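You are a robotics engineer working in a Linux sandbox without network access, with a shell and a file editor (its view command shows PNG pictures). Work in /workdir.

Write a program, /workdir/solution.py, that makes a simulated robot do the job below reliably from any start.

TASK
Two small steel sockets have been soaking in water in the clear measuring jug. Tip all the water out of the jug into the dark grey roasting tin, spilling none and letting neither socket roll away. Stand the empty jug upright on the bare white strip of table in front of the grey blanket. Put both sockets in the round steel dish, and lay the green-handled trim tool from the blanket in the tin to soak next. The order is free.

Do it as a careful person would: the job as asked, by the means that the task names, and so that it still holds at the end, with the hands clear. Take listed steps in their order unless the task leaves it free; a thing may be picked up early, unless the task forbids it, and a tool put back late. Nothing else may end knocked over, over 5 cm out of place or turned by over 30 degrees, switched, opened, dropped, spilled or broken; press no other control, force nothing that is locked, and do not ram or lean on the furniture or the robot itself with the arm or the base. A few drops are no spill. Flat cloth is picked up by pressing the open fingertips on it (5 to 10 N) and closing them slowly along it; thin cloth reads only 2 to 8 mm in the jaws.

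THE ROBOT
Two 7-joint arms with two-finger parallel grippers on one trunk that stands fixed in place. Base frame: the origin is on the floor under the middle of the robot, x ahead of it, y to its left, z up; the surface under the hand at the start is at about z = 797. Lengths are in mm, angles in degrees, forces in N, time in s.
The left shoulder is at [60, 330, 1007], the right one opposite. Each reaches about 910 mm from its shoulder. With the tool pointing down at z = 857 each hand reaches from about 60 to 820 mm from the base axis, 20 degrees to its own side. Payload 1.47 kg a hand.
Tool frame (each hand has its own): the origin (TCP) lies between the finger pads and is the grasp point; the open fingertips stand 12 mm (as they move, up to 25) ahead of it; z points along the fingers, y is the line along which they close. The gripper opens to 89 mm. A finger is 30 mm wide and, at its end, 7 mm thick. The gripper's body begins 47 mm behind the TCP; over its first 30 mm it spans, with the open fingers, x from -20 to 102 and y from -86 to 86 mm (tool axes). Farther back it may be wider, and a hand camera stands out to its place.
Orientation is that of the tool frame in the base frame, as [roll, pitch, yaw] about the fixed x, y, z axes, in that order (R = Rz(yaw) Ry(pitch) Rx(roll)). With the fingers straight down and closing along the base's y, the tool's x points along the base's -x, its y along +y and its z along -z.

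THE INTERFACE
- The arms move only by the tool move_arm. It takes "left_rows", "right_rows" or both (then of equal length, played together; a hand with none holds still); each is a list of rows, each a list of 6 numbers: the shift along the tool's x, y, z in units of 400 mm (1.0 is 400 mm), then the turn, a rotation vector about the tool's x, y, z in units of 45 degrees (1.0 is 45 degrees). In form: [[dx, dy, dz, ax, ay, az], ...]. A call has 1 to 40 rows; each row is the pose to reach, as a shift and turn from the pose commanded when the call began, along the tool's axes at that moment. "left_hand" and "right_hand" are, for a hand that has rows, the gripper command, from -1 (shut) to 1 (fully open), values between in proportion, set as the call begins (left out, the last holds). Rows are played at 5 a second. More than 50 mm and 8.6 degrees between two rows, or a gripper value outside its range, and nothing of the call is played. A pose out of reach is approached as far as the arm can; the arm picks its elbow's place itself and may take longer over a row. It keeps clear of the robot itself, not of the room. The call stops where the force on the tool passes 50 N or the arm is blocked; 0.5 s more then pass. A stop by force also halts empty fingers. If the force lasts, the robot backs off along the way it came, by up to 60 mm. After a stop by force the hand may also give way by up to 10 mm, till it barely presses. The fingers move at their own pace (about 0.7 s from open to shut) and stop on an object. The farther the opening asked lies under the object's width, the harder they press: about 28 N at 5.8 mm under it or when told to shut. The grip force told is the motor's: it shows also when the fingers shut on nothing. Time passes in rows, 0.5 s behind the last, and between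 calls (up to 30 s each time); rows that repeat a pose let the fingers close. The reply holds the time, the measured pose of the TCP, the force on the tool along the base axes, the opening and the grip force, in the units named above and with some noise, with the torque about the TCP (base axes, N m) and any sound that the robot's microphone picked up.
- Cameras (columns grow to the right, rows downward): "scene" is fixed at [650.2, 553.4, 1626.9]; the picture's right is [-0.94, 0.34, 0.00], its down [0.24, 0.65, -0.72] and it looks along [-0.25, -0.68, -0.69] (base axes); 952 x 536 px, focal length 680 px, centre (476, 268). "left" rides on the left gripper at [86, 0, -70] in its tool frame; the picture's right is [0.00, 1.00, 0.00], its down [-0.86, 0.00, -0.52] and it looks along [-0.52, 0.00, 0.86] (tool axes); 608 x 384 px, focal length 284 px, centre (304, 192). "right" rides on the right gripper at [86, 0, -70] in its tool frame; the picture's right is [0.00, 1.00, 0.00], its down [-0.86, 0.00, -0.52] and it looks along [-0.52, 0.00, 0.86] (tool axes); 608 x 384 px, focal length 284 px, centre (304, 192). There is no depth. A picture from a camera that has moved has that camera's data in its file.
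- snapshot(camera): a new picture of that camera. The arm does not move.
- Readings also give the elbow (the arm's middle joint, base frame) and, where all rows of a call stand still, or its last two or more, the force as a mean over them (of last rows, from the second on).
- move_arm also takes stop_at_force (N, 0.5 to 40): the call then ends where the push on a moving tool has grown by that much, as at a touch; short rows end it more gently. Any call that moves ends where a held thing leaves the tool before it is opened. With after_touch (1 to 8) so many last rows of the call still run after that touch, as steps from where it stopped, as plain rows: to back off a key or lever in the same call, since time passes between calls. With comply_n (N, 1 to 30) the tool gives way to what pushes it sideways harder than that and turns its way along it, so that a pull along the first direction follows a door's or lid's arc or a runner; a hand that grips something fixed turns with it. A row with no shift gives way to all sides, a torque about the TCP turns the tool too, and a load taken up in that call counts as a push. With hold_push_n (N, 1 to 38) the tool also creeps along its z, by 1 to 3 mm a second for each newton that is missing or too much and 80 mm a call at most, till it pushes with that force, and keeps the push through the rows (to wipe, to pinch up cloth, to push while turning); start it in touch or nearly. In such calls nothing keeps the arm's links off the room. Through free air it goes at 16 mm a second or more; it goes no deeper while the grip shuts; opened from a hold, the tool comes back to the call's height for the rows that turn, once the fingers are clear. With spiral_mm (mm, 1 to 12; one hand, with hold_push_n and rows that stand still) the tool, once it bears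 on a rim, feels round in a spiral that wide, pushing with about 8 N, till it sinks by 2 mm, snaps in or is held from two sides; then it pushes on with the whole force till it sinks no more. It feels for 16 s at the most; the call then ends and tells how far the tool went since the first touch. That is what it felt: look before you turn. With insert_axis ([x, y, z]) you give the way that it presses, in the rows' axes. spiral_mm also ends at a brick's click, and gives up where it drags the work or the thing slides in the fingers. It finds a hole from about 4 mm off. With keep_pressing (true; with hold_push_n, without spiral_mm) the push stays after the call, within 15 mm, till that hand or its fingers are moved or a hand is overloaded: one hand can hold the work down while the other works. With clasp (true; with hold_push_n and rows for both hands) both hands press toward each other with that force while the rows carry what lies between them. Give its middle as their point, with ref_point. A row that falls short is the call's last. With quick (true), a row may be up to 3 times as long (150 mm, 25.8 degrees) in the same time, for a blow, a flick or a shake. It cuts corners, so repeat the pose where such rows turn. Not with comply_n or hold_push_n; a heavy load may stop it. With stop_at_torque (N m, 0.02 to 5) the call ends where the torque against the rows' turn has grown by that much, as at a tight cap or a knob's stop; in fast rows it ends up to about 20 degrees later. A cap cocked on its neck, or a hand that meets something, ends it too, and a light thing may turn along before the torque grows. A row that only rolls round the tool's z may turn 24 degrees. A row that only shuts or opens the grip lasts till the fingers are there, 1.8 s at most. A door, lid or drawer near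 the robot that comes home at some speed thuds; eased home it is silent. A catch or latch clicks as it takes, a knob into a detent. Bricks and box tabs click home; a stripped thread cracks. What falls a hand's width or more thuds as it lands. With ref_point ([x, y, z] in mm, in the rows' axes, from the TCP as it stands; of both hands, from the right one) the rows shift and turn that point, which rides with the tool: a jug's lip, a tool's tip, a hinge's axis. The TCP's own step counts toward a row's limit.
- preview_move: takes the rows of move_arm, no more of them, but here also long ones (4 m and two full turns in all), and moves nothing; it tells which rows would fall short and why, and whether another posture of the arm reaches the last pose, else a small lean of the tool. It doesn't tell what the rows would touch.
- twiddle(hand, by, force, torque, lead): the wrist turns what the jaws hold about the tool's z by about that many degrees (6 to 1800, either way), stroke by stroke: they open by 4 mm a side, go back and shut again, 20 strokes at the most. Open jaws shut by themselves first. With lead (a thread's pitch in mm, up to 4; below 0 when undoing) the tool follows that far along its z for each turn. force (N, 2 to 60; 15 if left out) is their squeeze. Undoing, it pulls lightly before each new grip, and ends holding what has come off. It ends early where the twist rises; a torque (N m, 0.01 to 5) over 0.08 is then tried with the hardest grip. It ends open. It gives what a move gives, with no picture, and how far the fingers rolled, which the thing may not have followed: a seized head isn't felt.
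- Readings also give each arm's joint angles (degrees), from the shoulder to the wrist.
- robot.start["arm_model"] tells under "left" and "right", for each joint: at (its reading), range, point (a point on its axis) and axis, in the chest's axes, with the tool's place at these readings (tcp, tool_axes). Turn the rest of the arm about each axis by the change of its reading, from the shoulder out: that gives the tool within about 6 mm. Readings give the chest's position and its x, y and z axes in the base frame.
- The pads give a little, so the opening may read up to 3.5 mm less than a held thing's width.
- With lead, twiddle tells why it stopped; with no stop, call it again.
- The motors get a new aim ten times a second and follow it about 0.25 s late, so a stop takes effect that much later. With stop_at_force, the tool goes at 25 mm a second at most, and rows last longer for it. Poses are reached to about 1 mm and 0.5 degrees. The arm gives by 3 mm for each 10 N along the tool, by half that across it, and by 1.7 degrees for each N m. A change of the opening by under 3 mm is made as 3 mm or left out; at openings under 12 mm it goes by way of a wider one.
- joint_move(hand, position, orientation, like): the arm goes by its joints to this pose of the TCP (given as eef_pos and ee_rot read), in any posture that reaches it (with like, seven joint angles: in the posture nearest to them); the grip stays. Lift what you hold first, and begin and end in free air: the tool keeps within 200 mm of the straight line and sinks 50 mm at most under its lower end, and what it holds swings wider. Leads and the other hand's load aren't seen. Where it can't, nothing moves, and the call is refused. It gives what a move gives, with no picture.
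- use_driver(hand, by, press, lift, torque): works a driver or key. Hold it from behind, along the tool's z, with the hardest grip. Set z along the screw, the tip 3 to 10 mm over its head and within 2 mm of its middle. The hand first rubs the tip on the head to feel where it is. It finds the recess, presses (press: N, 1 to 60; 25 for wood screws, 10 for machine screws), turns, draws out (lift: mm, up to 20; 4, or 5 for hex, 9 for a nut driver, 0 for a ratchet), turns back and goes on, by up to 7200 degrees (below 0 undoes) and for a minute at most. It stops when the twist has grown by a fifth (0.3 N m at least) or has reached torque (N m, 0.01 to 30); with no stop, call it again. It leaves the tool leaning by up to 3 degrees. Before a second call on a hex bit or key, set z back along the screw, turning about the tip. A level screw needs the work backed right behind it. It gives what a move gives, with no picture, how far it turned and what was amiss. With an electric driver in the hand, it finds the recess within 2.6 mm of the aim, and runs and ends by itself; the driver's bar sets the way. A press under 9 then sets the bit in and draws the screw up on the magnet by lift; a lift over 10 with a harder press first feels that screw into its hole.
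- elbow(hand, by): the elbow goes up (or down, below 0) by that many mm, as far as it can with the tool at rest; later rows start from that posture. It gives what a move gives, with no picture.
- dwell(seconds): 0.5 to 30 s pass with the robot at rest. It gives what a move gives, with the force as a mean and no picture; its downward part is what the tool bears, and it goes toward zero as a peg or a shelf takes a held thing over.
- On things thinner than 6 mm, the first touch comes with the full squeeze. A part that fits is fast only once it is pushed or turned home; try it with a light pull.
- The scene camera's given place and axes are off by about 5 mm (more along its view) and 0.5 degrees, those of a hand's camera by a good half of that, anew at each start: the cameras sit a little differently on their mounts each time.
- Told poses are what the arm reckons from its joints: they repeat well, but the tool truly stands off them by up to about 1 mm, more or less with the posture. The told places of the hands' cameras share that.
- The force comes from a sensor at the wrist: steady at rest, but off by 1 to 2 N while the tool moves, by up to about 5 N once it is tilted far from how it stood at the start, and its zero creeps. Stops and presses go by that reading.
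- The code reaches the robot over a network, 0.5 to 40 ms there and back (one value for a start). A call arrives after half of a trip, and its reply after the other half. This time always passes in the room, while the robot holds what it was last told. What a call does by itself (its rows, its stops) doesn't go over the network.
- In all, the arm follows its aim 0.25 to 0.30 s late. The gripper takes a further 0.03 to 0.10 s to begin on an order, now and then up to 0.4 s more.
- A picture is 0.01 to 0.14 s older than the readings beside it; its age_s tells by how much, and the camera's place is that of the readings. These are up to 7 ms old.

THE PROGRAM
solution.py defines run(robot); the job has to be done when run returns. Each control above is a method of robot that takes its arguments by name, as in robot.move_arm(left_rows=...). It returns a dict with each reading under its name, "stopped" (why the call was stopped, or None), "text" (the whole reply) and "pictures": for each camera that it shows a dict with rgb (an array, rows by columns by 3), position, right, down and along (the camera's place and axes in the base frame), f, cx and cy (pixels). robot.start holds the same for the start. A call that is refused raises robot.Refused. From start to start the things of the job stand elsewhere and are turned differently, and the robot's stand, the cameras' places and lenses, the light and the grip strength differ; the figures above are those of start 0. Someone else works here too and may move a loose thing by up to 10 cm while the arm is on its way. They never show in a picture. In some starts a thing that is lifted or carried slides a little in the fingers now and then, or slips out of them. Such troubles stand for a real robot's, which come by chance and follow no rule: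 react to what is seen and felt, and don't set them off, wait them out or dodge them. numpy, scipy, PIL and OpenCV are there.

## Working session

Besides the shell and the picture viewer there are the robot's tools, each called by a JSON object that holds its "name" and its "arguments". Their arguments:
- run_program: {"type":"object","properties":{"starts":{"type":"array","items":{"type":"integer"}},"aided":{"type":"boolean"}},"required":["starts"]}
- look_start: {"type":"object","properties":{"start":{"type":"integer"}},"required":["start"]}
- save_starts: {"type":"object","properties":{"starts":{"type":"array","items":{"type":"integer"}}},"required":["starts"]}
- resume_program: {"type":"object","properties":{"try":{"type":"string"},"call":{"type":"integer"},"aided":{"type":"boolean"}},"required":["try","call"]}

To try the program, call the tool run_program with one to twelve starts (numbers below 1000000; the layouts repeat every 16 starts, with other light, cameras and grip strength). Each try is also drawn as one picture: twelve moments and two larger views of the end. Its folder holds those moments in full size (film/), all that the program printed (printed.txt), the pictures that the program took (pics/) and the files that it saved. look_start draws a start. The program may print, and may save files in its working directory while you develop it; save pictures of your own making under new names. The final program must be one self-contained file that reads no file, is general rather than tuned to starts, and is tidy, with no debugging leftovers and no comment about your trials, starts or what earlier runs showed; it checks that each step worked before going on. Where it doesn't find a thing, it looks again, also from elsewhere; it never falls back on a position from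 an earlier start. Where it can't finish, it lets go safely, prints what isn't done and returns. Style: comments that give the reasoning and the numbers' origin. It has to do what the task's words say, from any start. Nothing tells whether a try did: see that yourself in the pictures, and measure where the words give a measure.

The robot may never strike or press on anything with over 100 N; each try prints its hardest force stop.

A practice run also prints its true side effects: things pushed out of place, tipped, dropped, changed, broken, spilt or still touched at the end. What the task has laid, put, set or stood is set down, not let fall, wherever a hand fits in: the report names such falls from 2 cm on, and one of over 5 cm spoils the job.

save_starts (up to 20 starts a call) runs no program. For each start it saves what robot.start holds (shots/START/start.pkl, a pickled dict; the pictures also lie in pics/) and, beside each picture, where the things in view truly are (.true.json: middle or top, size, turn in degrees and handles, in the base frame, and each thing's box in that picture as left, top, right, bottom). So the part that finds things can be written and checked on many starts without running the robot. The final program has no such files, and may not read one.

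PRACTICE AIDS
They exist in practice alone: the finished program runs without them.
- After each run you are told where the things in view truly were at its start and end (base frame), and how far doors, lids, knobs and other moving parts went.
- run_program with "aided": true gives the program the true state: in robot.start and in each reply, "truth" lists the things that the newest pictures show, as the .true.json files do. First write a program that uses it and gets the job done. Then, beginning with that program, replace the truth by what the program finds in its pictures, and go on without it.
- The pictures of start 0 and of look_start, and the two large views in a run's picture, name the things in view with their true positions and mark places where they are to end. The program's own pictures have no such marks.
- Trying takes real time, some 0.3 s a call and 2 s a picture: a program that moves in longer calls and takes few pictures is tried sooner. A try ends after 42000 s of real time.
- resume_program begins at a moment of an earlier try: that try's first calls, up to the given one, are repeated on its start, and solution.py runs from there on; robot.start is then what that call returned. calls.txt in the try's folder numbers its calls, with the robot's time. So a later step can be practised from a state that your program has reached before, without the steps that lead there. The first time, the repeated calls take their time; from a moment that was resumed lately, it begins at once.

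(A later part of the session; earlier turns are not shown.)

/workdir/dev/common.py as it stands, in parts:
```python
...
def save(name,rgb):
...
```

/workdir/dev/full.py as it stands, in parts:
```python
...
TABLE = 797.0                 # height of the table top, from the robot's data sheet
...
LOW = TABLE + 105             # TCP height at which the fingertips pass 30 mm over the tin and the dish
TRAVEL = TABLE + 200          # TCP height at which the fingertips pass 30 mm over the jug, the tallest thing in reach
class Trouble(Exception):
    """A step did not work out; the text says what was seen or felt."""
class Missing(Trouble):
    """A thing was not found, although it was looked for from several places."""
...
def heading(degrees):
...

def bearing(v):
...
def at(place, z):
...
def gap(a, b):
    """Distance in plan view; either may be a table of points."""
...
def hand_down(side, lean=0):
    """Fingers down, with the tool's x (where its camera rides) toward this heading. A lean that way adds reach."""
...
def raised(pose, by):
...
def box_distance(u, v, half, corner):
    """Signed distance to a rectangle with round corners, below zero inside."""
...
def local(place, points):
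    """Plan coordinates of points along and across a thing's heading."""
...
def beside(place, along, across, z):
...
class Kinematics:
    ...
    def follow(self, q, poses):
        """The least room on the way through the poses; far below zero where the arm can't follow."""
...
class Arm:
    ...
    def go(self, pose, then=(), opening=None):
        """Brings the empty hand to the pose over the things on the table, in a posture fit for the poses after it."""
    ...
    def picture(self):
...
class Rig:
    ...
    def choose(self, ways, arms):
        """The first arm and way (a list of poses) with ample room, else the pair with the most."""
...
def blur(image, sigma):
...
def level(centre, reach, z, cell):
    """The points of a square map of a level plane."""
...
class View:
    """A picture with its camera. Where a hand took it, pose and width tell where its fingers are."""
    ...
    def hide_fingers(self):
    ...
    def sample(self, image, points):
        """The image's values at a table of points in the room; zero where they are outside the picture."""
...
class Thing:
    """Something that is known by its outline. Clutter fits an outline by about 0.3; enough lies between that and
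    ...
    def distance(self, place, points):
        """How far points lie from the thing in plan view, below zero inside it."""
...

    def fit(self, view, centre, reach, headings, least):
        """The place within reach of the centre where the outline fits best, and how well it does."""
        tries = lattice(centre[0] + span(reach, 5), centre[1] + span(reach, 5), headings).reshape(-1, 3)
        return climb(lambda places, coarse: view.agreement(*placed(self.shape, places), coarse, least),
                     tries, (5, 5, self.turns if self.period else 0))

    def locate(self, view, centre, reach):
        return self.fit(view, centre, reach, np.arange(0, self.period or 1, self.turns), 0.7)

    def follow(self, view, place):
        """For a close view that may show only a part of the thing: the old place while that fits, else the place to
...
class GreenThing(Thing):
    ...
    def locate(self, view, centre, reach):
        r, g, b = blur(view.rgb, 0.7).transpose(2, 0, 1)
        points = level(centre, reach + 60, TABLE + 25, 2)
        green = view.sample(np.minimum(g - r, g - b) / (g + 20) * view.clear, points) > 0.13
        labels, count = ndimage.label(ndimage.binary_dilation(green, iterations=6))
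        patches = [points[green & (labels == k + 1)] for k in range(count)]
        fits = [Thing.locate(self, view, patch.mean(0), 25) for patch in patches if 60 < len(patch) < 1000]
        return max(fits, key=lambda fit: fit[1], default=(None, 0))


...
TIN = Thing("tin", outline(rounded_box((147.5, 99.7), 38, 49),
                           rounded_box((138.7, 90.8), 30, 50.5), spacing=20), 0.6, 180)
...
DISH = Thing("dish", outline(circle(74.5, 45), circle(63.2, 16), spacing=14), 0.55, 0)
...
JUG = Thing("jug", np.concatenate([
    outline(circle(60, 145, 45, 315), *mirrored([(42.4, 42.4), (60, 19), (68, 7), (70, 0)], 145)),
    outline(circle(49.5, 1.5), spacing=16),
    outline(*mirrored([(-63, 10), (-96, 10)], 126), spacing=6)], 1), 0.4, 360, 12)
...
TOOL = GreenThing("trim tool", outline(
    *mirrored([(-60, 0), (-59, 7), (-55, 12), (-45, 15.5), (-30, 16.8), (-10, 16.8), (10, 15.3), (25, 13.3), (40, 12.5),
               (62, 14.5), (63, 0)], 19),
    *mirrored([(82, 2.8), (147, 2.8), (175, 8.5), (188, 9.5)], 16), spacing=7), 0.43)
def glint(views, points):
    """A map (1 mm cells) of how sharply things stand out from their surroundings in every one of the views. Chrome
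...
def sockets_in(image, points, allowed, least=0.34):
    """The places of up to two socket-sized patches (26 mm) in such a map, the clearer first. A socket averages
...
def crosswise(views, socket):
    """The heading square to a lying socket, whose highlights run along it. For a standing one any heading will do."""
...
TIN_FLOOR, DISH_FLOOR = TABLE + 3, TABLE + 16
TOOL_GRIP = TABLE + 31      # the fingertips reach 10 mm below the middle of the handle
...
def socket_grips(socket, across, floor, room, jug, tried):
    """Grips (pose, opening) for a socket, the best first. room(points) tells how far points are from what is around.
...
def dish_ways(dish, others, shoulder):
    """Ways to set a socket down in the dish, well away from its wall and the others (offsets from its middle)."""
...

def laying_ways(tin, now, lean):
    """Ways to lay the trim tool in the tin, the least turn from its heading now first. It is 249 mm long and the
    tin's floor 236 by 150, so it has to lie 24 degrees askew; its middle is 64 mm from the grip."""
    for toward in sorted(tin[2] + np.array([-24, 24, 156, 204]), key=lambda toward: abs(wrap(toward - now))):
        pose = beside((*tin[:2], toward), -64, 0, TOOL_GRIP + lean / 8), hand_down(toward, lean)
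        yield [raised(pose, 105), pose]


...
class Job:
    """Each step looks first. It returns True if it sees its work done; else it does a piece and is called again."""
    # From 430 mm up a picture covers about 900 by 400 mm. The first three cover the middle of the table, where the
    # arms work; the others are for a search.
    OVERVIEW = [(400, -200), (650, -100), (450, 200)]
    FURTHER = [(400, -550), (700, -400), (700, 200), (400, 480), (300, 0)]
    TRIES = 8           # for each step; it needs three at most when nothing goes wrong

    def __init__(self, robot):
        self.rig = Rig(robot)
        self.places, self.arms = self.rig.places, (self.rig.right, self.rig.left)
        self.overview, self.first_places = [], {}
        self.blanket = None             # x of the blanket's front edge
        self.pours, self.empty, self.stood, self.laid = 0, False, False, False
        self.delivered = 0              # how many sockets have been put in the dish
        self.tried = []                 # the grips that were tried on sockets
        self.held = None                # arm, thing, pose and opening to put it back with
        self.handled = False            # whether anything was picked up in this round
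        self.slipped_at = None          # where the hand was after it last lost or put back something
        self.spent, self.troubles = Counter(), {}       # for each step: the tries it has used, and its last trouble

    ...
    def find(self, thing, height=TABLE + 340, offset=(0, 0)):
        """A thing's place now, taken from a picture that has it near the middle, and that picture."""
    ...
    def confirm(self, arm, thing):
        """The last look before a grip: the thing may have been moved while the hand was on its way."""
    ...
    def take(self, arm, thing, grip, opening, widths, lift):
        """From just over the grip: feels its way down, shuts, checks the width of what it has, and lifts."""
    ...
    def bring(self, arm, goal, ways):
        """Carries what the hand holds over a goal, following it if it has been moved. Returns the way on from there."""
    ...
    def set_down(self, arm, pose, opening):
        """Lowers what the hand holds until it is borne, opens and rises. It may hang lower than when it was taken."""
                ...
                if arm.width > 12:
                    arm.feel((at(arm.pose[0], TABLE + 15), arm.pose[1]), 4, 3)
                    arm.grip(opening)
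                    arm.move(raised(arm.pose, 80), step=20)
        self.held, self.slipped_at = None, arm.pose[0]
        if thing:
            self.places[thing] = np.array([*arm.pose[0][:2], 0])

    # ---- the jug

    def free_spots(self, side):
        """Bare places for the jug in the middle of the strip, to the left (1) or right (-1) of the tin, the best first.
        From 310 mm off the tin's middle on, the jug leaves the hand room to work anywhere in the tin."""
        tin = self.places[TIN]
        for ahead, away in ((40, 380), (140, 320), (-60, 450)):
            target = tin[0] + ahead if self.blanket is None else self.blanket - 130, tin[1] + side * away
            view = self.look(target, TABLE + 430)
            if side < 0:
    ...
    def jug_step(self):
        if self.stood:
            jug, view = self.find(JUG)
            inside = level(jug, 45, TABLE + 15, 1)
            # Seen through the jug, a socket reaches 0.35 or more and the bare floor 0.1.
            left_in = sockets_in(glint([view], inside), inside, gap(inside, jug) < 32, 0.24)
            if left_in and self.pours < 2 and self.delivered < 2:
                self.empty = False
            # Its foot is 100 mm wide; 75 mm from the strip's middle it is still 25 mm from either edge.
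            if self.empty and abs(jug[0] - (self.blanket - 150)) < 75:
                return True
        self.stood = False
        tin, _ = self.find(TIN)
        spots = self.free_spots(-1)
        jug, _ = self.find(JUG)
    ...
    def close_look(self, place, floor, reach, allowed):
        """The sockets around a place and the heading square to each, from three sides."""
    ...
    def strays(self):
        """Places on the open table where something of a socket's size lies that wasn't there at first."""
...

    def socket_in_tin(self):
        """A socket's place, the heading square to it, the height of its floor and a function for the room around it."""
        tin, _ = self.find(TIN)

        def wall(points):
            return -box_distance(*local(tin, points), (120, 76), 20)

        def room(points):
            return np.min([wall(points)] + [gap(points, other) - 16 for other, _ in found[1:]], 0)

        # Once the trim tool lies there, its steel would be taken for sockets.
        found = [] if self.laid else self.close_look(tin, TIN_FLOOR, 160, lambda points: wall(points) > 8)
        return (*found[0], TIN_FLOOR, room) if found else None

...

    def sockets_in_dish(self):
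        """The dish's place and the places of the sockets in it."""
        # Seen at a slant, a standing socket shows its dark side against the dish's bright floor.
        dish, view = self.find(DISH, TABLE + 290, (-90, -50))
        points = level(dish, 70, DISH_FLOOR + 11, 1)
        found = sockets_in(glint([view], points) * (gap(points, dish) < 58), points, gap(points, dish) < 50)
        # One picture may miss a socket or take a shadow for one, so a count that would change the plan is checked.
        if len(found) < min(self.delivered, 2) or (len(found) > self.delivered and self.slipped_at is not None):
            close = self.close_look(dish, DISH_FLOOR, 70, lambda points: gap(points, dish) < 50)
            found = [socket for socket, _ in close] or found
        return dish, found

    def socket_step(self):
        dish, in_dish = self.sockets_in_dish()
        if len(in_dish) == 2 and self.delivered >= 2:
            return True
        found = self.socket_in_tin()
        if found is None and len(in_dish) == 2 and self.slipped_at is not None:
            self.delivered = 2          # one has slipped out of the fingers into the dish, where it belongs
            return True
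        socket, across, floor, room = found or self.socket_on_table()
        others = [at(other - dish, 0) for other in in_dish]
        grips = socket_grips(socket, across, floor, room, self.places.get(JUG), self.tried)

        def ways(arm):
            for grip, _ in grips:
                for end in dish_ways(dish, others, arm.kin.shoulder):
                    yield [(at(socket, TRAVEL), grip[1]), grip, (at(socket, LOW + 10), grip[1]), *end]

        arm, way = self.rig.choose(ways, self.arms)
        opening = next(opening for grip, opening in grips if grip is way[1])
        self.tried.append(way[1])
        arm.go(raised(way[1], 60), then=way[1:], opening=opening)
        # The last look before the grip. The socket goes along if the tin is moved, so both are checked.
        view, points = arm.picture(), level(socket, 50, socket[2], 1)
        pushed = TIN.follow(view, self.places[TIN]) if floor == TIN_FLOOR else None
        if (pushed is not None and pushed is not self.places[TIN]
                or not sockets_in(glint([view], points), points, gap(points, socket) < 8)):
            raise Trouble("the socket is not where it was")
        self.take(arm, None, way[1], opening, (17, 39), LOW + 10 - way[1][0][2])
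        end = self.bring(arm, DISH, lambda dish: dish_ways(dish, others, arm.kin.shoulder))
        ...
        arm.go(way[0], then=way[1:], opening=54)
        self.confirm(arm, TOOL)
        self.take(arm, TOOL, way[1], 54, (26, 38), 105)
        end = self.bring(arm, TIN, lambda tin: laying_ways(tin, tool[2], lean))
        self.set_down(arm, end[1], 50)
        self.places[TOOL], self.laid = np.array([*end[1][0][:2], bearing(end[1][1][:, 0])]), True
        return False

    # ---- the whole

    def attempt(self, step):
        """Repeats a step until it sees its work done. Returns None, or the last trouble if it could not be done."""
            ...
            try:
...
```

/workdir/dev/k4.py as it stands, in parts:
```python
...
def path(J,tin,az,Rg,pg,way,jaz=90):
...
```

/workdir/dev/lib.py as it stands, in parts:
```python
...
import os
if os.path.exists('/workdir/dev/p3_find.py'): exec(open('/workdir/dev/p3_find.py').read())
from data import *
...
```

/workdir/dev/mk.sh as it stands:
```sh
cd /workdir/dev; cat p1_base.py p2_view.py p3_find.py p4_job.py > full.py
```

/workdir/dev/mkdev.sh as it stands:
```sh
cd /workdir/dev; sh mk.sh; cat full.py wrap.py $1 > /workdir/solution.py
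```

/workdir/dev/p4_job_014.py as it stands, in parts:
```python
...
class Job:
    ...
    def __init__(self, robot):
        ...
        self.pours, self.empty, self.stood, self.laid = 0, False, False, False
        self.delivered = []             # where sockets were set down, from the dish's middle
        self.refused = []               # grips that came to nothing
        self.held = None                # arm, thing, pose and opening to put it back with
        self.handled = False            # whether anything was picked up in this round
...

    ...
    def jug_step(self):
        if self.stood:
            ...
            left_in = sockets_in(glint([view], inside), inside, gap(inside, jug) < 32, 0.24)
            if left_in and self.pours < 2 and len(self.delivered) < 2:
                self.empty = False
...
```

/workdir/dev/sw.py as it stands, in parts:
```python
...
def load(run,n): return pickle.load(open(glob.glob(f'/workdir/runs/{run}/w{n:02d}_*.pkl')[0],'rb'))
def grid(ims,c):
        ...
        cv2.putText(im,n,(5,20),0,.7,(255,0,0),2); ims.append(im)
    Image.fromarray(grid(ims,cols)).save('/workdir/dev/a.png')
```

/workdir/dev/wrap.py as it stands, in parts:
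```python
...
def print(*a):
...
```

```bash
cd /workdir; sed -n '/> tool_step/,$p' runs/015_start209/log.txt | cut -c1-150 | head -75; echo ------; sed -n '/forced drop/,$p' runs/015_start211/log.txt | cut -c1-130 | grep -v "find-tool\|fit tin\|w 88"
```

```text
[88s cpu22] > tool_step
[93s cpu22]    joint_move right [ 304. -293. 1047.] w 88.9 F [-0.3  0.2 -0.2] 
[94s cpu22]    move_arm right [ 303.2 -293.3 1037.1] w 88.9 F [-0.3 -0.2  0. ] 
[94s cpu22] pic 9 find-tool_step right tcp [ 303.2 -293.3 1037.1]
[94s cpu22]    fit tin 130 [ 352.2 -292.8   99.1] 0.89
[98s cpu22]    move_arm right [ 534.6 -237.3 1038.4] w 88.9 F [-0.4 -0.2 -0.1] 
[98s cpu22] pic 10 find-tool_step right tcp [ 534.6 -237.3 1038.4]
[98s cpu22]    fit trim tool 25 [ 578.3 -237.8   30.6] 0.53
[100s cpu22]    move_arm right [ 577.9 -238.2  887.7] w 53.8 F [0.1 0.  0.1] 
[100s cpu23] pic 11 confirm-tool_step right tcp [ 577.9 -238.2  887.7]
[100s cpu23]    fit trim tool 5 [ 578.3 -237.1   30.6] 0.48
[100s cpu23]    fit trim tool 120 [ 578.3 -237.1   30.6] 0.48
[100s cpu23] > take
[107s cpu23]    move_arm right [ 578.5 -238.2  828. ] w 34.3 F [0.7 0.2 0. ] 
[109s cpu23]    move_arm right [ 578.9 -237.   932.5] w 0.0 F [ 0.  -0.4  0.1] stopped in row 9 (right hand): the held thing left the tool; the comman
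[109s cpu23] !! At 109 s: stopped in row 9 (right hand): the held thing left the tool; the commanded pose is now the measured one
[109s cpu23] > let_go
[109s cpu23] > tool_step
[113s cpu23]    move_arm right [ 303.8 -292.8 1036.2] w 88.9 F [ 0.2  0.  -0.2] 
[113s cpu23] pic 12 find-tool_step right tcp [ 303.8 -292.8 1036.2]
[113s cpu23]    fit tin 130 [ 352.2 -293.1   99.1] 0.88
[116s cpu23]    move_arm right [ 531.1 -237.2 1037.1] w 88.9 F [ 0.3 -0.1 -0.1] 
[116s cpu23] pic 13 find-tool_step right tcp [ 531.1 -237.2 1037.1]
[116s cpu24]    fit trim tool 25 [ 574.3 -239.3   23.8] 0.53
[119s cpu24]    move_arm right [ 573.1 -238.9  887.4] w 53.4 F [ 0.2 -0.1 -0.3] 
[119s cpu24] pic 14 confirm-tool_step right tcp [ 573.1 -238.9  887.4]
[119s cpu24]    fit trim tool 5 [ 569.9 -238.7   22.5] 0.46
[119s cpu24]    fit trim tool 120 [ 569.9 -238.7   22.5] 0.46
[119s cpu24] > take
[124s cpu24]    move_arm right [ 575.  -239.8  827.9] w 34.3 F [0.  0.  0.3] 
[132s cpu24]    move_arm right [ 335.5 -353.6  931.9] w 50.3 F [-0.1 -0.1  0. ] 
[134s cpu24]    move_arm right [ 335.4 -353.6  931.9] w 0.0 F [-0.1 -0.1 -0.1] 
[134s cpu24] !! At 134 s: forced drop
[134s cpu24] > let_go
[134s cpu24] > tool_step
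[138s cpu24]    move_arm right [ 304.1 -292.6 1036.3] w 88.9 F [ 0.2  0.1 -0.2] 
[138s cpu24] pic 15 find-tool_step right tcp [ 304.1 -292.6 1036.3]
[138s cpu25]    fit tin 130 [ 351.6 -292.8   98.8] 0.89
[141s cpu25]    move_arm right [ 287.7 -353.4 1037.5] w 88.9 F [ 0.   0.  -0.5] 
[141s cpu25] pic 16 find-tool_step right tcp [ 287.7 -353.4 1037.5]
[141s cpu25]    fit trim tool 25 [ 314.9 -358.7   79.4] 0.46
[145s cpu25]    move_arm right [ 315.3 -359.3  888.2] w 53.4 F [-0.1  0.1  0. ] 
[145s cpu25] pic 17 confirm-tool_step right tcp [ 315.3 -359.3  888.2]
[145s cpu25]    fit trim tool 5 [ 317.7 -355.    81.2] 0.46
[145s cpu25]    fit trim tool 120 [ 214.9 -307.5   95. ] 0.58
[145s cpu25] !! At 145 s: the trim tool is not where it was
[145s cpu25] > let_go
[145s cpu25] > tool_step
[150s cpu25]    move_arm right [ 303.8 -293.2 1037. ] w 88.9 F [ 0.2  0.1 -0.2] 
[150s cpu25] pic 18 find-tool_step right tcp [ 303.8 -293.2 1037. ]
[150s cpu26]    fit tin 130 [ 351.9 -292.8   99.1] 0.88
[152s cpu26]    move_arm right [ 166.5 -307.5 1036.8] w 88.9 F [-0.2  0.3 -0.1] 
[152s cpu26] pic 19 find-tool_step right tcp [ 166.5 -307.5 1036.8]
[152s cpu26]    fit trim tool 25 [ 319.9 -360.6   82.2] 0.46
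[154s cpu26]    move_arm right [ 272.4 -360.3 1037. ] w 88.9 F [-0.2 -0.2 -0.1] 
[154s cpu26] pic 20 find-tool_step right tcp [ 272.4 -360.3 1037. ]
[154s cpu26]    fit trim tool 25 [ 316.4 -359.5   80.6] 0.49
[158s cpu26]    move_arm right [ 315.9 -359.7  889. ] w 53.4 F [-0.2  0.1  0.2] 
[158s cpu26] pic 21 confirm-tool_step right tcp [ 315.9 -359.7  889. ]
[158s cpu26]    fit trim tool 5 [ 317.1 -359.8   81.6] 0.49
[158s cpu26]    fit trim tool 120 [ 215.2 -308.5   94.4] 0.59
[158s cpu26] !! At 158 s: the trim tool is not where it was
[158s cpu26] > let_go
[158s cpu26] > tool_step
[164s cpu26]    move_arm right [ 303.6 -293.1 1036.7] w 88.9 F [ 0.1 -0.2 -0.3] 
[164s cpu26] pic 22 find-tool_step right tcp [ 303.6 -293.1 1036.7]
[164s cpu27]    fit tin 130 [ 351.9 -293.1   99.1] 0.88
[166s cpu27]    move_arm right [ 167.3 -308.9 1036.9] w 88.9 F [-0.2  0.1 -0.4] 
[166s cpu27] pic 23 find-tool_step right tcp [ 167.3 -308.9 1036.9]
[166s cpu27]    fit trim tool 25 [ 320.1 -360.1   81.9] 0.47
[168s cpu27]    move_arm right [ 272.  -359.9 1037.3] w 88.9 F [-0.3 -0.1 -0.2] 
[168s cpu27] pic 24 find-tool_step right tcp [ 272.  -359.9 1037.3]
[168s cpu27]    fit trim tool 25 [ 315.5 -358.5   79.4] 0.48
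[172s cpu27]    joint_move right [ 315.7 -358.2 1047. ] w 88.9 F [ 0.1 -0.3  0. ] 
[174s cpu27]    move_arm right [ 314.7 -359.2  887.8] w 53.4 F [-0.5  0.3  0. ] 
------
[106s cpu22] !! At 106 s: forced drop
[106s cpu22] > let_go
[106s cpu22] > tool_step
[112s cpu23]    fit trim tool 25 [ 350.7 -157.5   80.9] 0.49
[116s cpu23]    move_arm right [ 350.6 -158.1  888. ] w 53.7 F [-0.2 -0.2  0.3] 
[116s cpu23] pic 14 confirm-tool_step right tcp [ 350.6 -158.1  888. ]
[116s cpu23]    fit trim tool 5 [ 353.2 -160.6   82.5] 0.48
[116s cpu23]    fit trim tool 120 [ 276.3 -170.3   94.7] 0.56
[116s cpu23] > take
[119s cpu23]    move_arm right [ 351.3 -157.6  860.4] w 53.7 F [-0.2 -0.1  0.2] stopped in row 10 (right hand): the force on the t
[120s cpu23]    move_arm right [ 351.4 -157.6  860.5] w 53.7 F [-0.2 -0.2 -0.2] 
[122s cpu23] !! At 122 s: the fingers met something too early
[122s cpu23] > let_go
[122s cpu23] > tool_step
[129s cpu24]    fit trim tool 25 [ 351.  -158.    81.6] 0.52
[133s cpu24]    move_arm right [ 350.9 -156.9  888.1] w 53.7 F [ 0.4 -0.3  0.5] 
[133s cpu24] pic 17 confirm-tool_step right tcp [ 350.9 -156.9  888.1]
[133s cpu24]    fit trim tool 5 [ 353.2 -160.5   82.8] 0.49
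[133s cpu24]    fit trim tool 120 [ 277.  -174.6   94.7] 0.55
[133s cpu24] > take
[137s cpu24]    move_arm right [ 350.9 -158.3  845.2] w 53.7 F [ 0.  -0.6  0.4] stopped in row 15 (right hand): the force on the t
[138s cpu24]    move_arm right [ 350.4 -158.1  845.6] w 53.7 F [ 0.1 -0.5  0.5] 
[140s cpu24] !! At 140 s: the fingers met something too early
[140s cpu24] > let_go
[140s cpu24] > tool_step
[147s cpu25]    fit trim tool 25 [ 347.6 -159.3   81.2] 0.52
[151s cpu25]    move_arm right [ 347.2 -158.8  888.2] w 53.7 F [ 0.1 -0.5  0.3] 
[151s cpu25] pic 20 confirm-tool_step right tcp [ 347.2 -158.8  888.2]
[151s cpu25]    fit trim tool 5 [ 348.5 -161.2   81.6] 0.48
[151s cpu26]    fit trim tool 120 [ 275.1 -187.7   94.4] 0.49
[151s cpu26] > take
[155s cpu26]    move_arm right [ 348.  -159.   834.5] w 53.7 F [ 0.  -0.3  0. ] stopped in row 18 (right hand): the force on the t
[157s cpu26]    move_arm right [ 348.  -159.3  835.5] w 53.7 F [-0.2 -0.3  0.2] 
[158s cpu26] !! At 158 s: the fingers met something too early
[158s cpu26] > let_go
[158s cpu26] > tool_step
[166s cpu26]    fit trim tool 25 [ 341.5 -159.4   79.4] 0.51
[170s cpu26]    move_arm right [ 341.9 -159.3  888. ] w 53.7 F [-0.1 -0.2  0.1] 
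[170s cpu26] pic 23 confirm-tool_step right tcp [ 341.9 -159.3  888. ]
[170s cpu26]    fit trim tool 5 [ 343.7 -162.2   80.9] 0.45
[170s cpu27]    fit trim tool 120 [ 343.7 -162.2   80.9] 0.45
[170s cpu27] > take
[173s cpu27]    move_arm right [ 341.6 -158.9  853.8] w 53.7 F [ 0.2 -0.5  0. ] stopped in row 12 (right hand): the force on the t
[174s cpu27]    move_arm right [ 341.7 -159.   854.8] w 53.7 F [ 0.  -0.4 -0.1] 
[175s cpu27] !! At 175 s: the fingers met something too early
[175s cpu27] > let_go
[175s cpu27] > tool_step
[182s cpu27]    fit trim tool 25 [ 340.5 -160.5   80. ] 0.50
[186s cpu27]    move_arm right [ 339.9 -160.   888.6] w 53.7 F [-0.3 -0.3  0.2] 
[186s cpu27] pic 26 confirm-tool_step right tcp [ 339.9 -160.   888.6]
[186s cpu27]    fit trim tool 5 [ 341.2 -162.4   80. ] 0.49
[186s cpu28]    fit trim tool 120 [ 341.2 -162.4   80. ] 0.49
[186s cpu28] > take
[191s cpu28]    move_arm right [ 340.9 -160.1  829.9] w 53.7 F [0.  0.1 0. ] stopped in row 18 (right hand): the force on the tool
[193s cpu28]    move_arm right [ 341.2 -159.8  832.8] w 33.2 F [ 0.3 -0.2 -0.1] 
[196s cpu28] > bring
[197s cpu28] pic 27 bring-_br right tcp [ 360.9 -155.2  932.3]
[197s cpu28] > set_down
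[202s cpu28]    move_arm right [ 360.7 -154.8  833. ] w 33.2 F [-0.1 -0.3  0.5] stopped in row 17 (right hand): the force on the t
[203s cpu28]    move_arm right [ 360.7 -154.8  833. ] w 33.2 F [ 0.1 -0.1  0.7] stopped in row 2 (right hand): the force on the to
[205s cpu28]    move_arm right [ 360.7 -154.8  833. ] w 50.4 F [ 0.1 -0.2  0.3] 
[206s cpu28] > tool_step
[213s cpu29]    fit trim tool 25 [ 360.  -152.8   72.8] 0.52
[213s cpu29] !! None
```

```bash
cd /workdir; python - <<'EOF'
import sys; sys.path.insert(0,'dev')
from sw import *
ims=[]
for run,ns in (('015_start209',(16,17,15)),('015_start211',(13,14,26))):
    for n in ns:
        im=load(run,n)['rgb'].copy(); cv2.putText(im,f'{run[-3:]} {n}',(5,20),0,.7,(255,0,0),2); ims.append(im)
Image.fromarray(grid(ims,3)).save('dev/a.png')
EOF
```

```text
(no output)
```

View /workdir/dev/a.png

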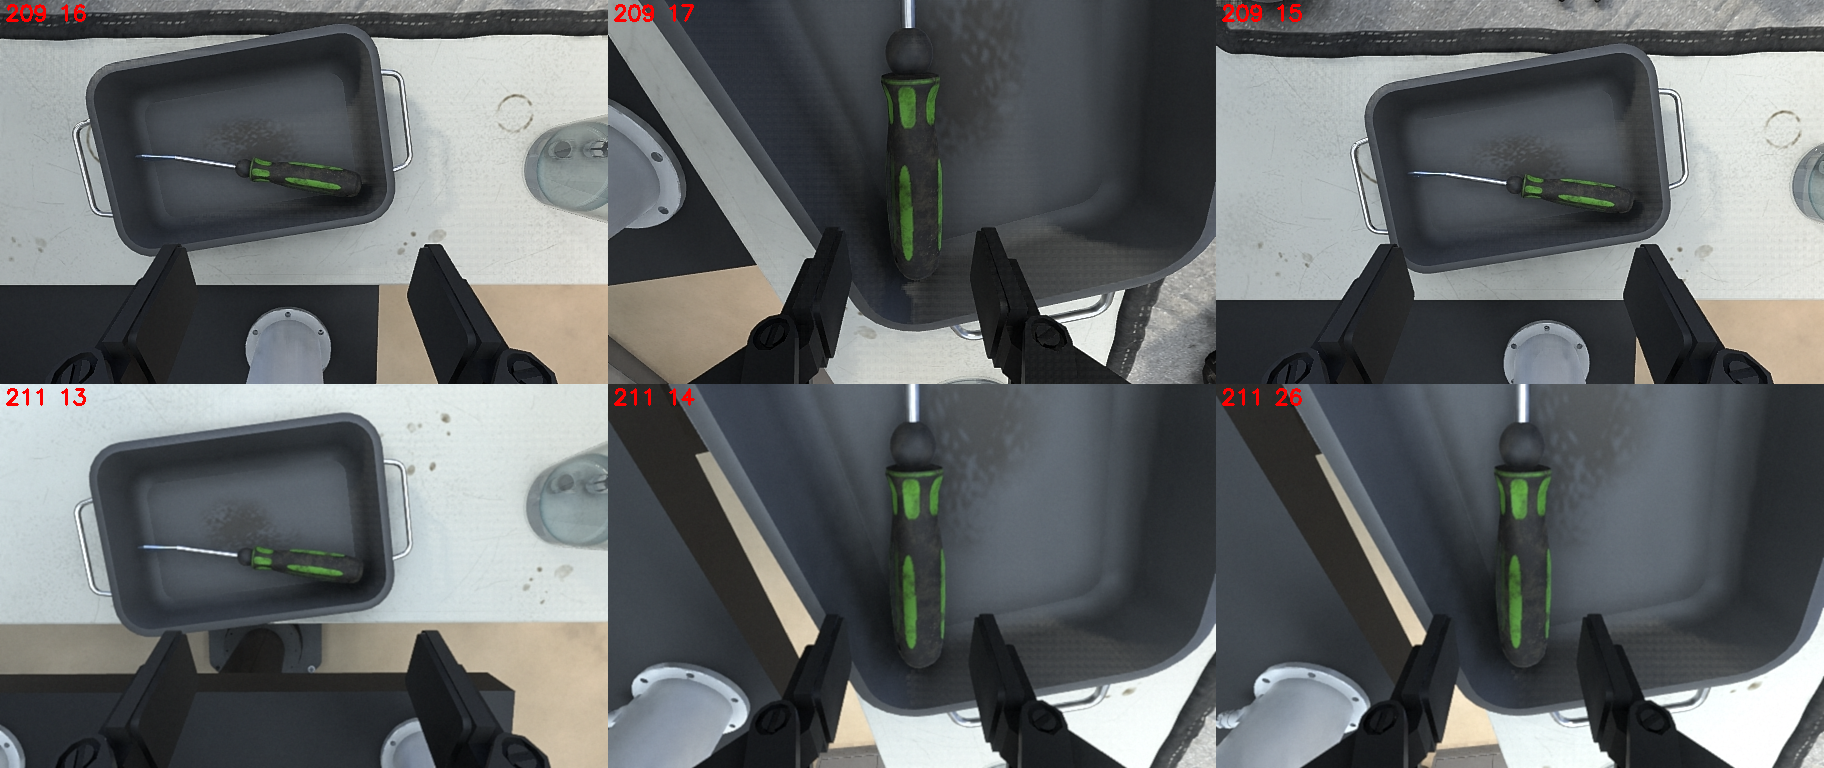

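```bash
cd /workdir; python - <<'EOF'
p='dev/p4_job.py'; s=open(p).read()
def rep(a,b):
    global s
    assert s.count(a)==1,(s.count(a),a)
    s=s.replace(a,b)
i=s.index("    def socket_in_tin("); j=s.index("    # ---- the whole")
s=s[:i]+'''    def sockets_in_dish(self):
        """The dish's place, and the sockets in it with the heading square to each."""
        # Seen at a slant, a standing socket shows its dark side against the dish's bright floor.
        dish, view = self.find(DISH, TABLE + 290, (-90, -50))
        points = level(dish, 70, DISH_FLOOR + 11, 1)
        sockets = sockets_in(glint([view], points) * (gap(points, dish) < 58), points, gap(points, dish) < 50)
        found, expected = [(socket, crosswise([view], socket)) for socket in sockets], min(len(self.delivered), 2)
        # One picture may miss a socket or take a shadow for one, so a count that would change the plan is checked.
        if len(found) < expected or (len(found) > expected and self.slipped_at is not None):
            found = self.close_look(dish, DISH_FLOOR, 70, lambda points: gap(points, dish) < 50) or found
        return dish, found

    def next_socket(self, dish, in_dish):
        """A socket that has yet to be set down in the dish: its place, the heading square to it, the height of its
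        floor, and a function that gives the room around it."""
        def beside_others(wall, others):
            return lambda points: np.min([wall(points)] + [gap(points, other) - 16 for other, _ in others], 0)

        def tin_wall(points):
            return -box_distance(*local(tin, points), (120, 76), 20)

        def things(points):
            return np.min([thing.distance(place, points) for thing, place in self.places.items()], 0)

        tin, _ = self.find(TIN)
        # Once the trim tool lies in the tin, its steel would be taken for sockets.
        found = [] if self.laid else self.close_look(tin, TIN_FLOOR, 160, lambda points: tin_wall(points) > 8)
        if found:
            return *found[0], TIN_FLOOR, beside_others(tin_wall, found[1:])
        if len(in_dish) > len(self.delivered) and self.slipped_at is not None:
            # One has fallen into the dish; it is the one that lies farthest from where a socket was set down.
            found = sorted(in_dish, key=lambda s: -min((gap(s[0], dish + spot) for spot in self.delivered), default=0))
            return *found[0], DISH_FLOOR, beside_others(lambda points: 63 - gap(points, dish), found[1:])
        for stray in self.strays():
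            found = self.close_look(at(stray, 0), TABLE + 2, 50, lambda points: gap(points, stray) < 15)
            if found:
                return *found[0], TABLE + 2, things
        raise Missing("no further socket was found in the tin or on the table")

    def socket_step(self):
        dish, in_dish = self.sockets_in_dish()
        if len(in_dish) == 2 and len(self.delivered) >= 2:
            return True
        socket, across, floor, room = self.next_socket(dish, in_dish)
        aim = socket
        if floor == DISH_FLOOR:
            if self.leave_fallen("socket"):
                self.delivered.append(at(socket - dish, 0))
                return False
            # Near the dish's wall the 30 mm wide pads only fit in if they take the socket off their middle.
            aim = socket + heading(bearing(dish - socket)) * np.clip(gap(socket, dish) - 35, 0, 9)
        others = [at(other - dish, 0) for other, _ in in_dish if other is not socket]
        grips = socket_grips(aim, across, floor, room, self.places.get(JUG), self.tried)

        def ways(arm):
            for grip, _ in grips:
                for end in dish_ways(dish, others, arm.kin.shoulder):
                    yield [(at(aim, TRAVEL), grip[1]), grip, (at(aim, LOW + 10), grip[1]), *end]

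        arm, way = self.rig.choose(ways, self.arms)
        opening = next(opening for grip, opening in grips if grip is way[1])
        self.tried.append(way[1])
        arm.go(raised(way[1], 60), then=way[1:], opening=opening)
        # The last look before the grip. The socket goes along if the tin is moved, so both are checked.
        view, points = arm.picture(), level(socket, 50, socket[2], 1)
        pushed = TIN.follow(view, self.places[TIN]) if floor == TIN_FLOOR else None
        if (pushed is not None and pushed is not self.places[TIN]
                or not sockets_in(glint([view], points), points, gap(points, socket) < 8)):
            raise Trouble("the socket is not where it was")
        self.take(arm, None, way[1], opening, (17, 39), LOW + 10 - way[1][0][2])
        end = self.bring(arm, DISH, lambda dish: dish_ways(dish, others, arm.kin.shoulder))
        self.set_down(arm, end[1], None)
        self.delivered.append(at(end[1][0] - self.places[DISH], 0))
        return False

    # ---- the trim tool

    def tool_step(self):
        tin, _ = self.find(TIN)
        tool, _ = self.find(TOOL)
        ends = np.array([beside(tool, along, 0, 0) for along in (TOOL.low[0], TOOL.high[0])])
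        inside = TIN.distance(tin, ends).max() < -14        # the rim is 9 mm wide
        self.laid = inside and (self.laid or self.leave_fallen("trim tool"))
        if self.laid:
            return True
        # The handle is 34 mm thick. In the tin it may lie close to the wall, so it is taken where it tapers to 30.
        along, opening = (25, 44) if inside else (0, 54)

        def ways(_):
            for lean in (0, 15, 30):
                # The lower corner of a leaning fingertip dips, so the hand stays that much higher.
                grip = beside(tool, along, 0, TOOL_GRIP + lean / 8), hand_down(tool[2], lean)
                for end in laying_ways(tin, tool[2], along, lean):
                    yield [raised(grip, 60), grip, raised(grip, 105), *end]

        arm, way = self.rig.choose(ways, self.arms)
        lean = np.degrees(np.arccos(min(-way[1][1][2, 2], 1)))
        arm.go(way[0], then=way[1:], opening=opening)
        self.confirm(arm, TOOL)
        self.take(arm, TOOL, way[1], opening, (24, 38), 105)
        end = self.bring(arm, TIN, lambda tin: laying_ways(tin, tool[2], along, lean))
        self.set_down(arm, end[1], 50)
        self.places[TOOL], self.laid = np.array([*end[1][0][:2], bearing(end[1][1][:, 0])]), True
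        return False

'''+s[j:]
rep('''        self.delivered = 0              # how many sockets have been put in the dish
''','''        self.delivered = []             # where sockets were set down, from the dish's middle
        self.retaken = Counter()        # how often the hand went for a thing that had fallen into its place
''')
rep("self.delivered < 2","len(self.delivered) < 2")
rep('''def laying_ways(tin, now, lean):
    """Ways to lay the trim tool in the tin, the least turn from its heading now first. It is 249 mm long and the
    tin's floor 236 by 150, so it has to lie 24 degrees askew; its middle is 64 mm from the grip."""''',
'''def laying_ways(tin, now, along, lean):
    """Ways to lay the trim tool, held so far along, in the tin; the least turn from its heading now first. It is
    249 mm long and the tin's floor 236 by 150, so it has to lie 24 degrees askew. Its middle is 64 mm along."""''')
rep("beside((*tin[:2], toward), -64, 0,","beside((*tin[:2], toward), along - 64, 0,")
rep('''    # ---- the jug
''','''    def leave_fallen(self, name):
        """A thing that has slipped into its place is taken up again and set down properly. Where three tries at that
        have failed the fingers don't fit in, and more would only shove the vessel about."""
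        self.retaken[name] += 1
        if self.retaken[name] > 3:
            print(f"The {name} fell into its place and is left lying there")
        return self.retaken[name] > 3

    # ---- the jug
''')
rep("    TRIES = 8           # for each step; it needs three at most when nothing goes wrong","    TRIES = 8           # for each step; it needs two at most when nothing goes wrong")
open(p,'w').write(s)

p='dev/p3_find.py'; s=open(p).read()
rep('''    def locate(self, view, centre, reach):
        r, g, b''','''    def fit(self, view, centre, reach, headings, least):
        r, g, b''')
rep('''        fits = [Thing.locate(self, view, patch.mean(0), 25) for patch in patches if 60 < len(patch) < 1000]
        return max(fits, key=lambda fit: fit[1], default=(None, 0))
''','''        middles = [patch.mean(0) if reach > 25 else centre for patch in patches if 60 < len(patch) < 1000]
        fits = [Thing.fit(self, view, middle, min(reach, 25), headings, least) for middle in middles]
        return max(fits, key=lambda fit: fit[1], default=(centre, 0))
''')
open(p,'w').write(s)
EOF
sh dev/mk.sh; awk 'length>120{print FILENAME": "FNR": "$0}' dev/full.py
cat > dev/c10.py <<'EOF'
import sys,glob,pickle; sys.path.insert(0,'/workdir/dev')
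import full; from full import *
np.set_printoptions(suppress=True,precision=1)
rng=np.random.default_rng(0)
for f in sorted(glob.glob('/workdir/runs/01[345]*/w*confirm-tool_step.pkl')):
    d=pickle.load(open(f,'rb')); v=View(d,d['pose'],d['width']); v.hide_fingers(); pl=d['places']['trim tool']
    r,g,b=blur(v.rgb,.7).transpose(2,0,1); pts=level(pl,65,TABLE+25,2); gr=v.sample(np.minimum(g-r,g-b)/(g+20)*v.clear,pts)>.13
    o=TOOL.fit(v,pl,5,[pl[2]],.45); res=TOOL.follow(v,pl)
    out=[]
    for dist in (20,50,90):
        q=pl+np.r_[dist*heading(rng.uniform(0,360))[:2],0]; x=TOOL.follow(v,q)
        out.append('SAME' if x is q else 'None' if x is None else f'{gap(x,pl):.0f}')
    print(f[14:40],gr.sum(),f'{o[1]:.2f}','same' if res is pl else res,out)
EOF
python dev/c10.py
```

```text
013_start160/w57_confirm-t 293 0.46 same ['SAME', '5', '6']
013_start162/w61_confirm-t 227 0.49 same ['1', '1', '2']
013_start165/w57_confirm-t 331 0.43 same ['SAME', '2', '1']
013_start166/w57_confirm-t 277 0.49 same ['4', '4', '4']
014_start176/w26_confirm-t 300 0.45 same ['3', '3', '3']
014_start177/w100_confirm- 299 0.42 same ['1', '1', '0']
014_start178/w26_confirm-t 295 0.42 same ['SAME', '2', '2']
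014_start180/w26_confirm-t 252 0.43 same ['2', '2', '2']
014_start181/w26_confirm-t 374 0.45 same ['SAME', '4', '4']
014_start182/w26_confirm-t 332 0.45 same ['1', '2', '2']
014_start183/w26_confirm-t 332 0.51 same ['6', '5', '5']
014_start184/w26_confirm-t 362 0.46 same ['SAME', '4', '4']
014_start186/w26_confirm-t 340 0.47 same ['4', '4', '4']
014_start188/w26_confirm-t 288 0.47 same ['5', '5', '5']
014_start190/w26_confirm-t 349 0.48 same ['SAME', '2', '2']
014_start191/w32_confirm-t 290 0.47 same ['2', '2', '2']
015_start208/w11_confirm-t 336 0.46 same ['4', '4', '4']
015_start208/w14_confirm-t 270 0.35 same ['19', '19', '19']
015_start209/w11_confirm-t 352 0.48 same ['1', '1', '1']
015_start209/w14_confirm-t 345 0.46 same ['4', '4', '4']
015_start209/w17_confirm-t 291 0.46 same ['5', '5', '5']
015_start209/w21_confirm-t 298 0.49 same ['1', '1', '1']
015_start209/w25_confirm-t 281 0.44 same ['SAME', '2', '2']
015_start209/w29_confirm-t 284 0.46 same ['2', '5', '2']
015_start209/w33_confirm-t 298 0.48 same ['1', '1', '1']
015_start209/w37_confirm-t 289 0.47 same ['0', '1', '0']
015_start210/w11_confirm-t 303 0.49 same ['4', '4', '4']
015_start210/w15_confirm-t 323 0.58 same ['5', '5', '5']
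015_start211/w11_confirm-t 360 0.46 same ['1', '1', '1']
015_start211/w14_confirm-t 311 0.48 same ['4', '4', '4']
015_start211/w17_confirm-t 313 0.49 same ['3', '3', '3']
015_start211/w20_confirm-t 315 0.48 same ['2', '2', '2']
015_start211/w23_confirm-t 315 0.45 same ['SAME', '4', '4']
015_start211/w26_confirm-t 315 0.49 same ['SAME', '2', '2']
015_start212/w11_confirm-t 273 0.48 same ['4', '4', '3']
015_start212/w15_confirm-t 246 0.42 same ['SAME', '4', '5']
015_start213/w11_confirm-t 301 0.48 same ['3', '3', '3']
015_start213/w14_confirm-t 330 0.56 same ['8', '8', '8']
```

```bash
cd /workdir; sed -i 's/^_share = .*/_share = {209: 1.0, 211: 1.0, 214: 1.0, 215: 0.9, 216: 1.0, 217: 0.8}[_start]/' dev/x_tooldrop.py; sh dev/mkdev.sh x_tooldrop.py
```

```text
(no output)
```

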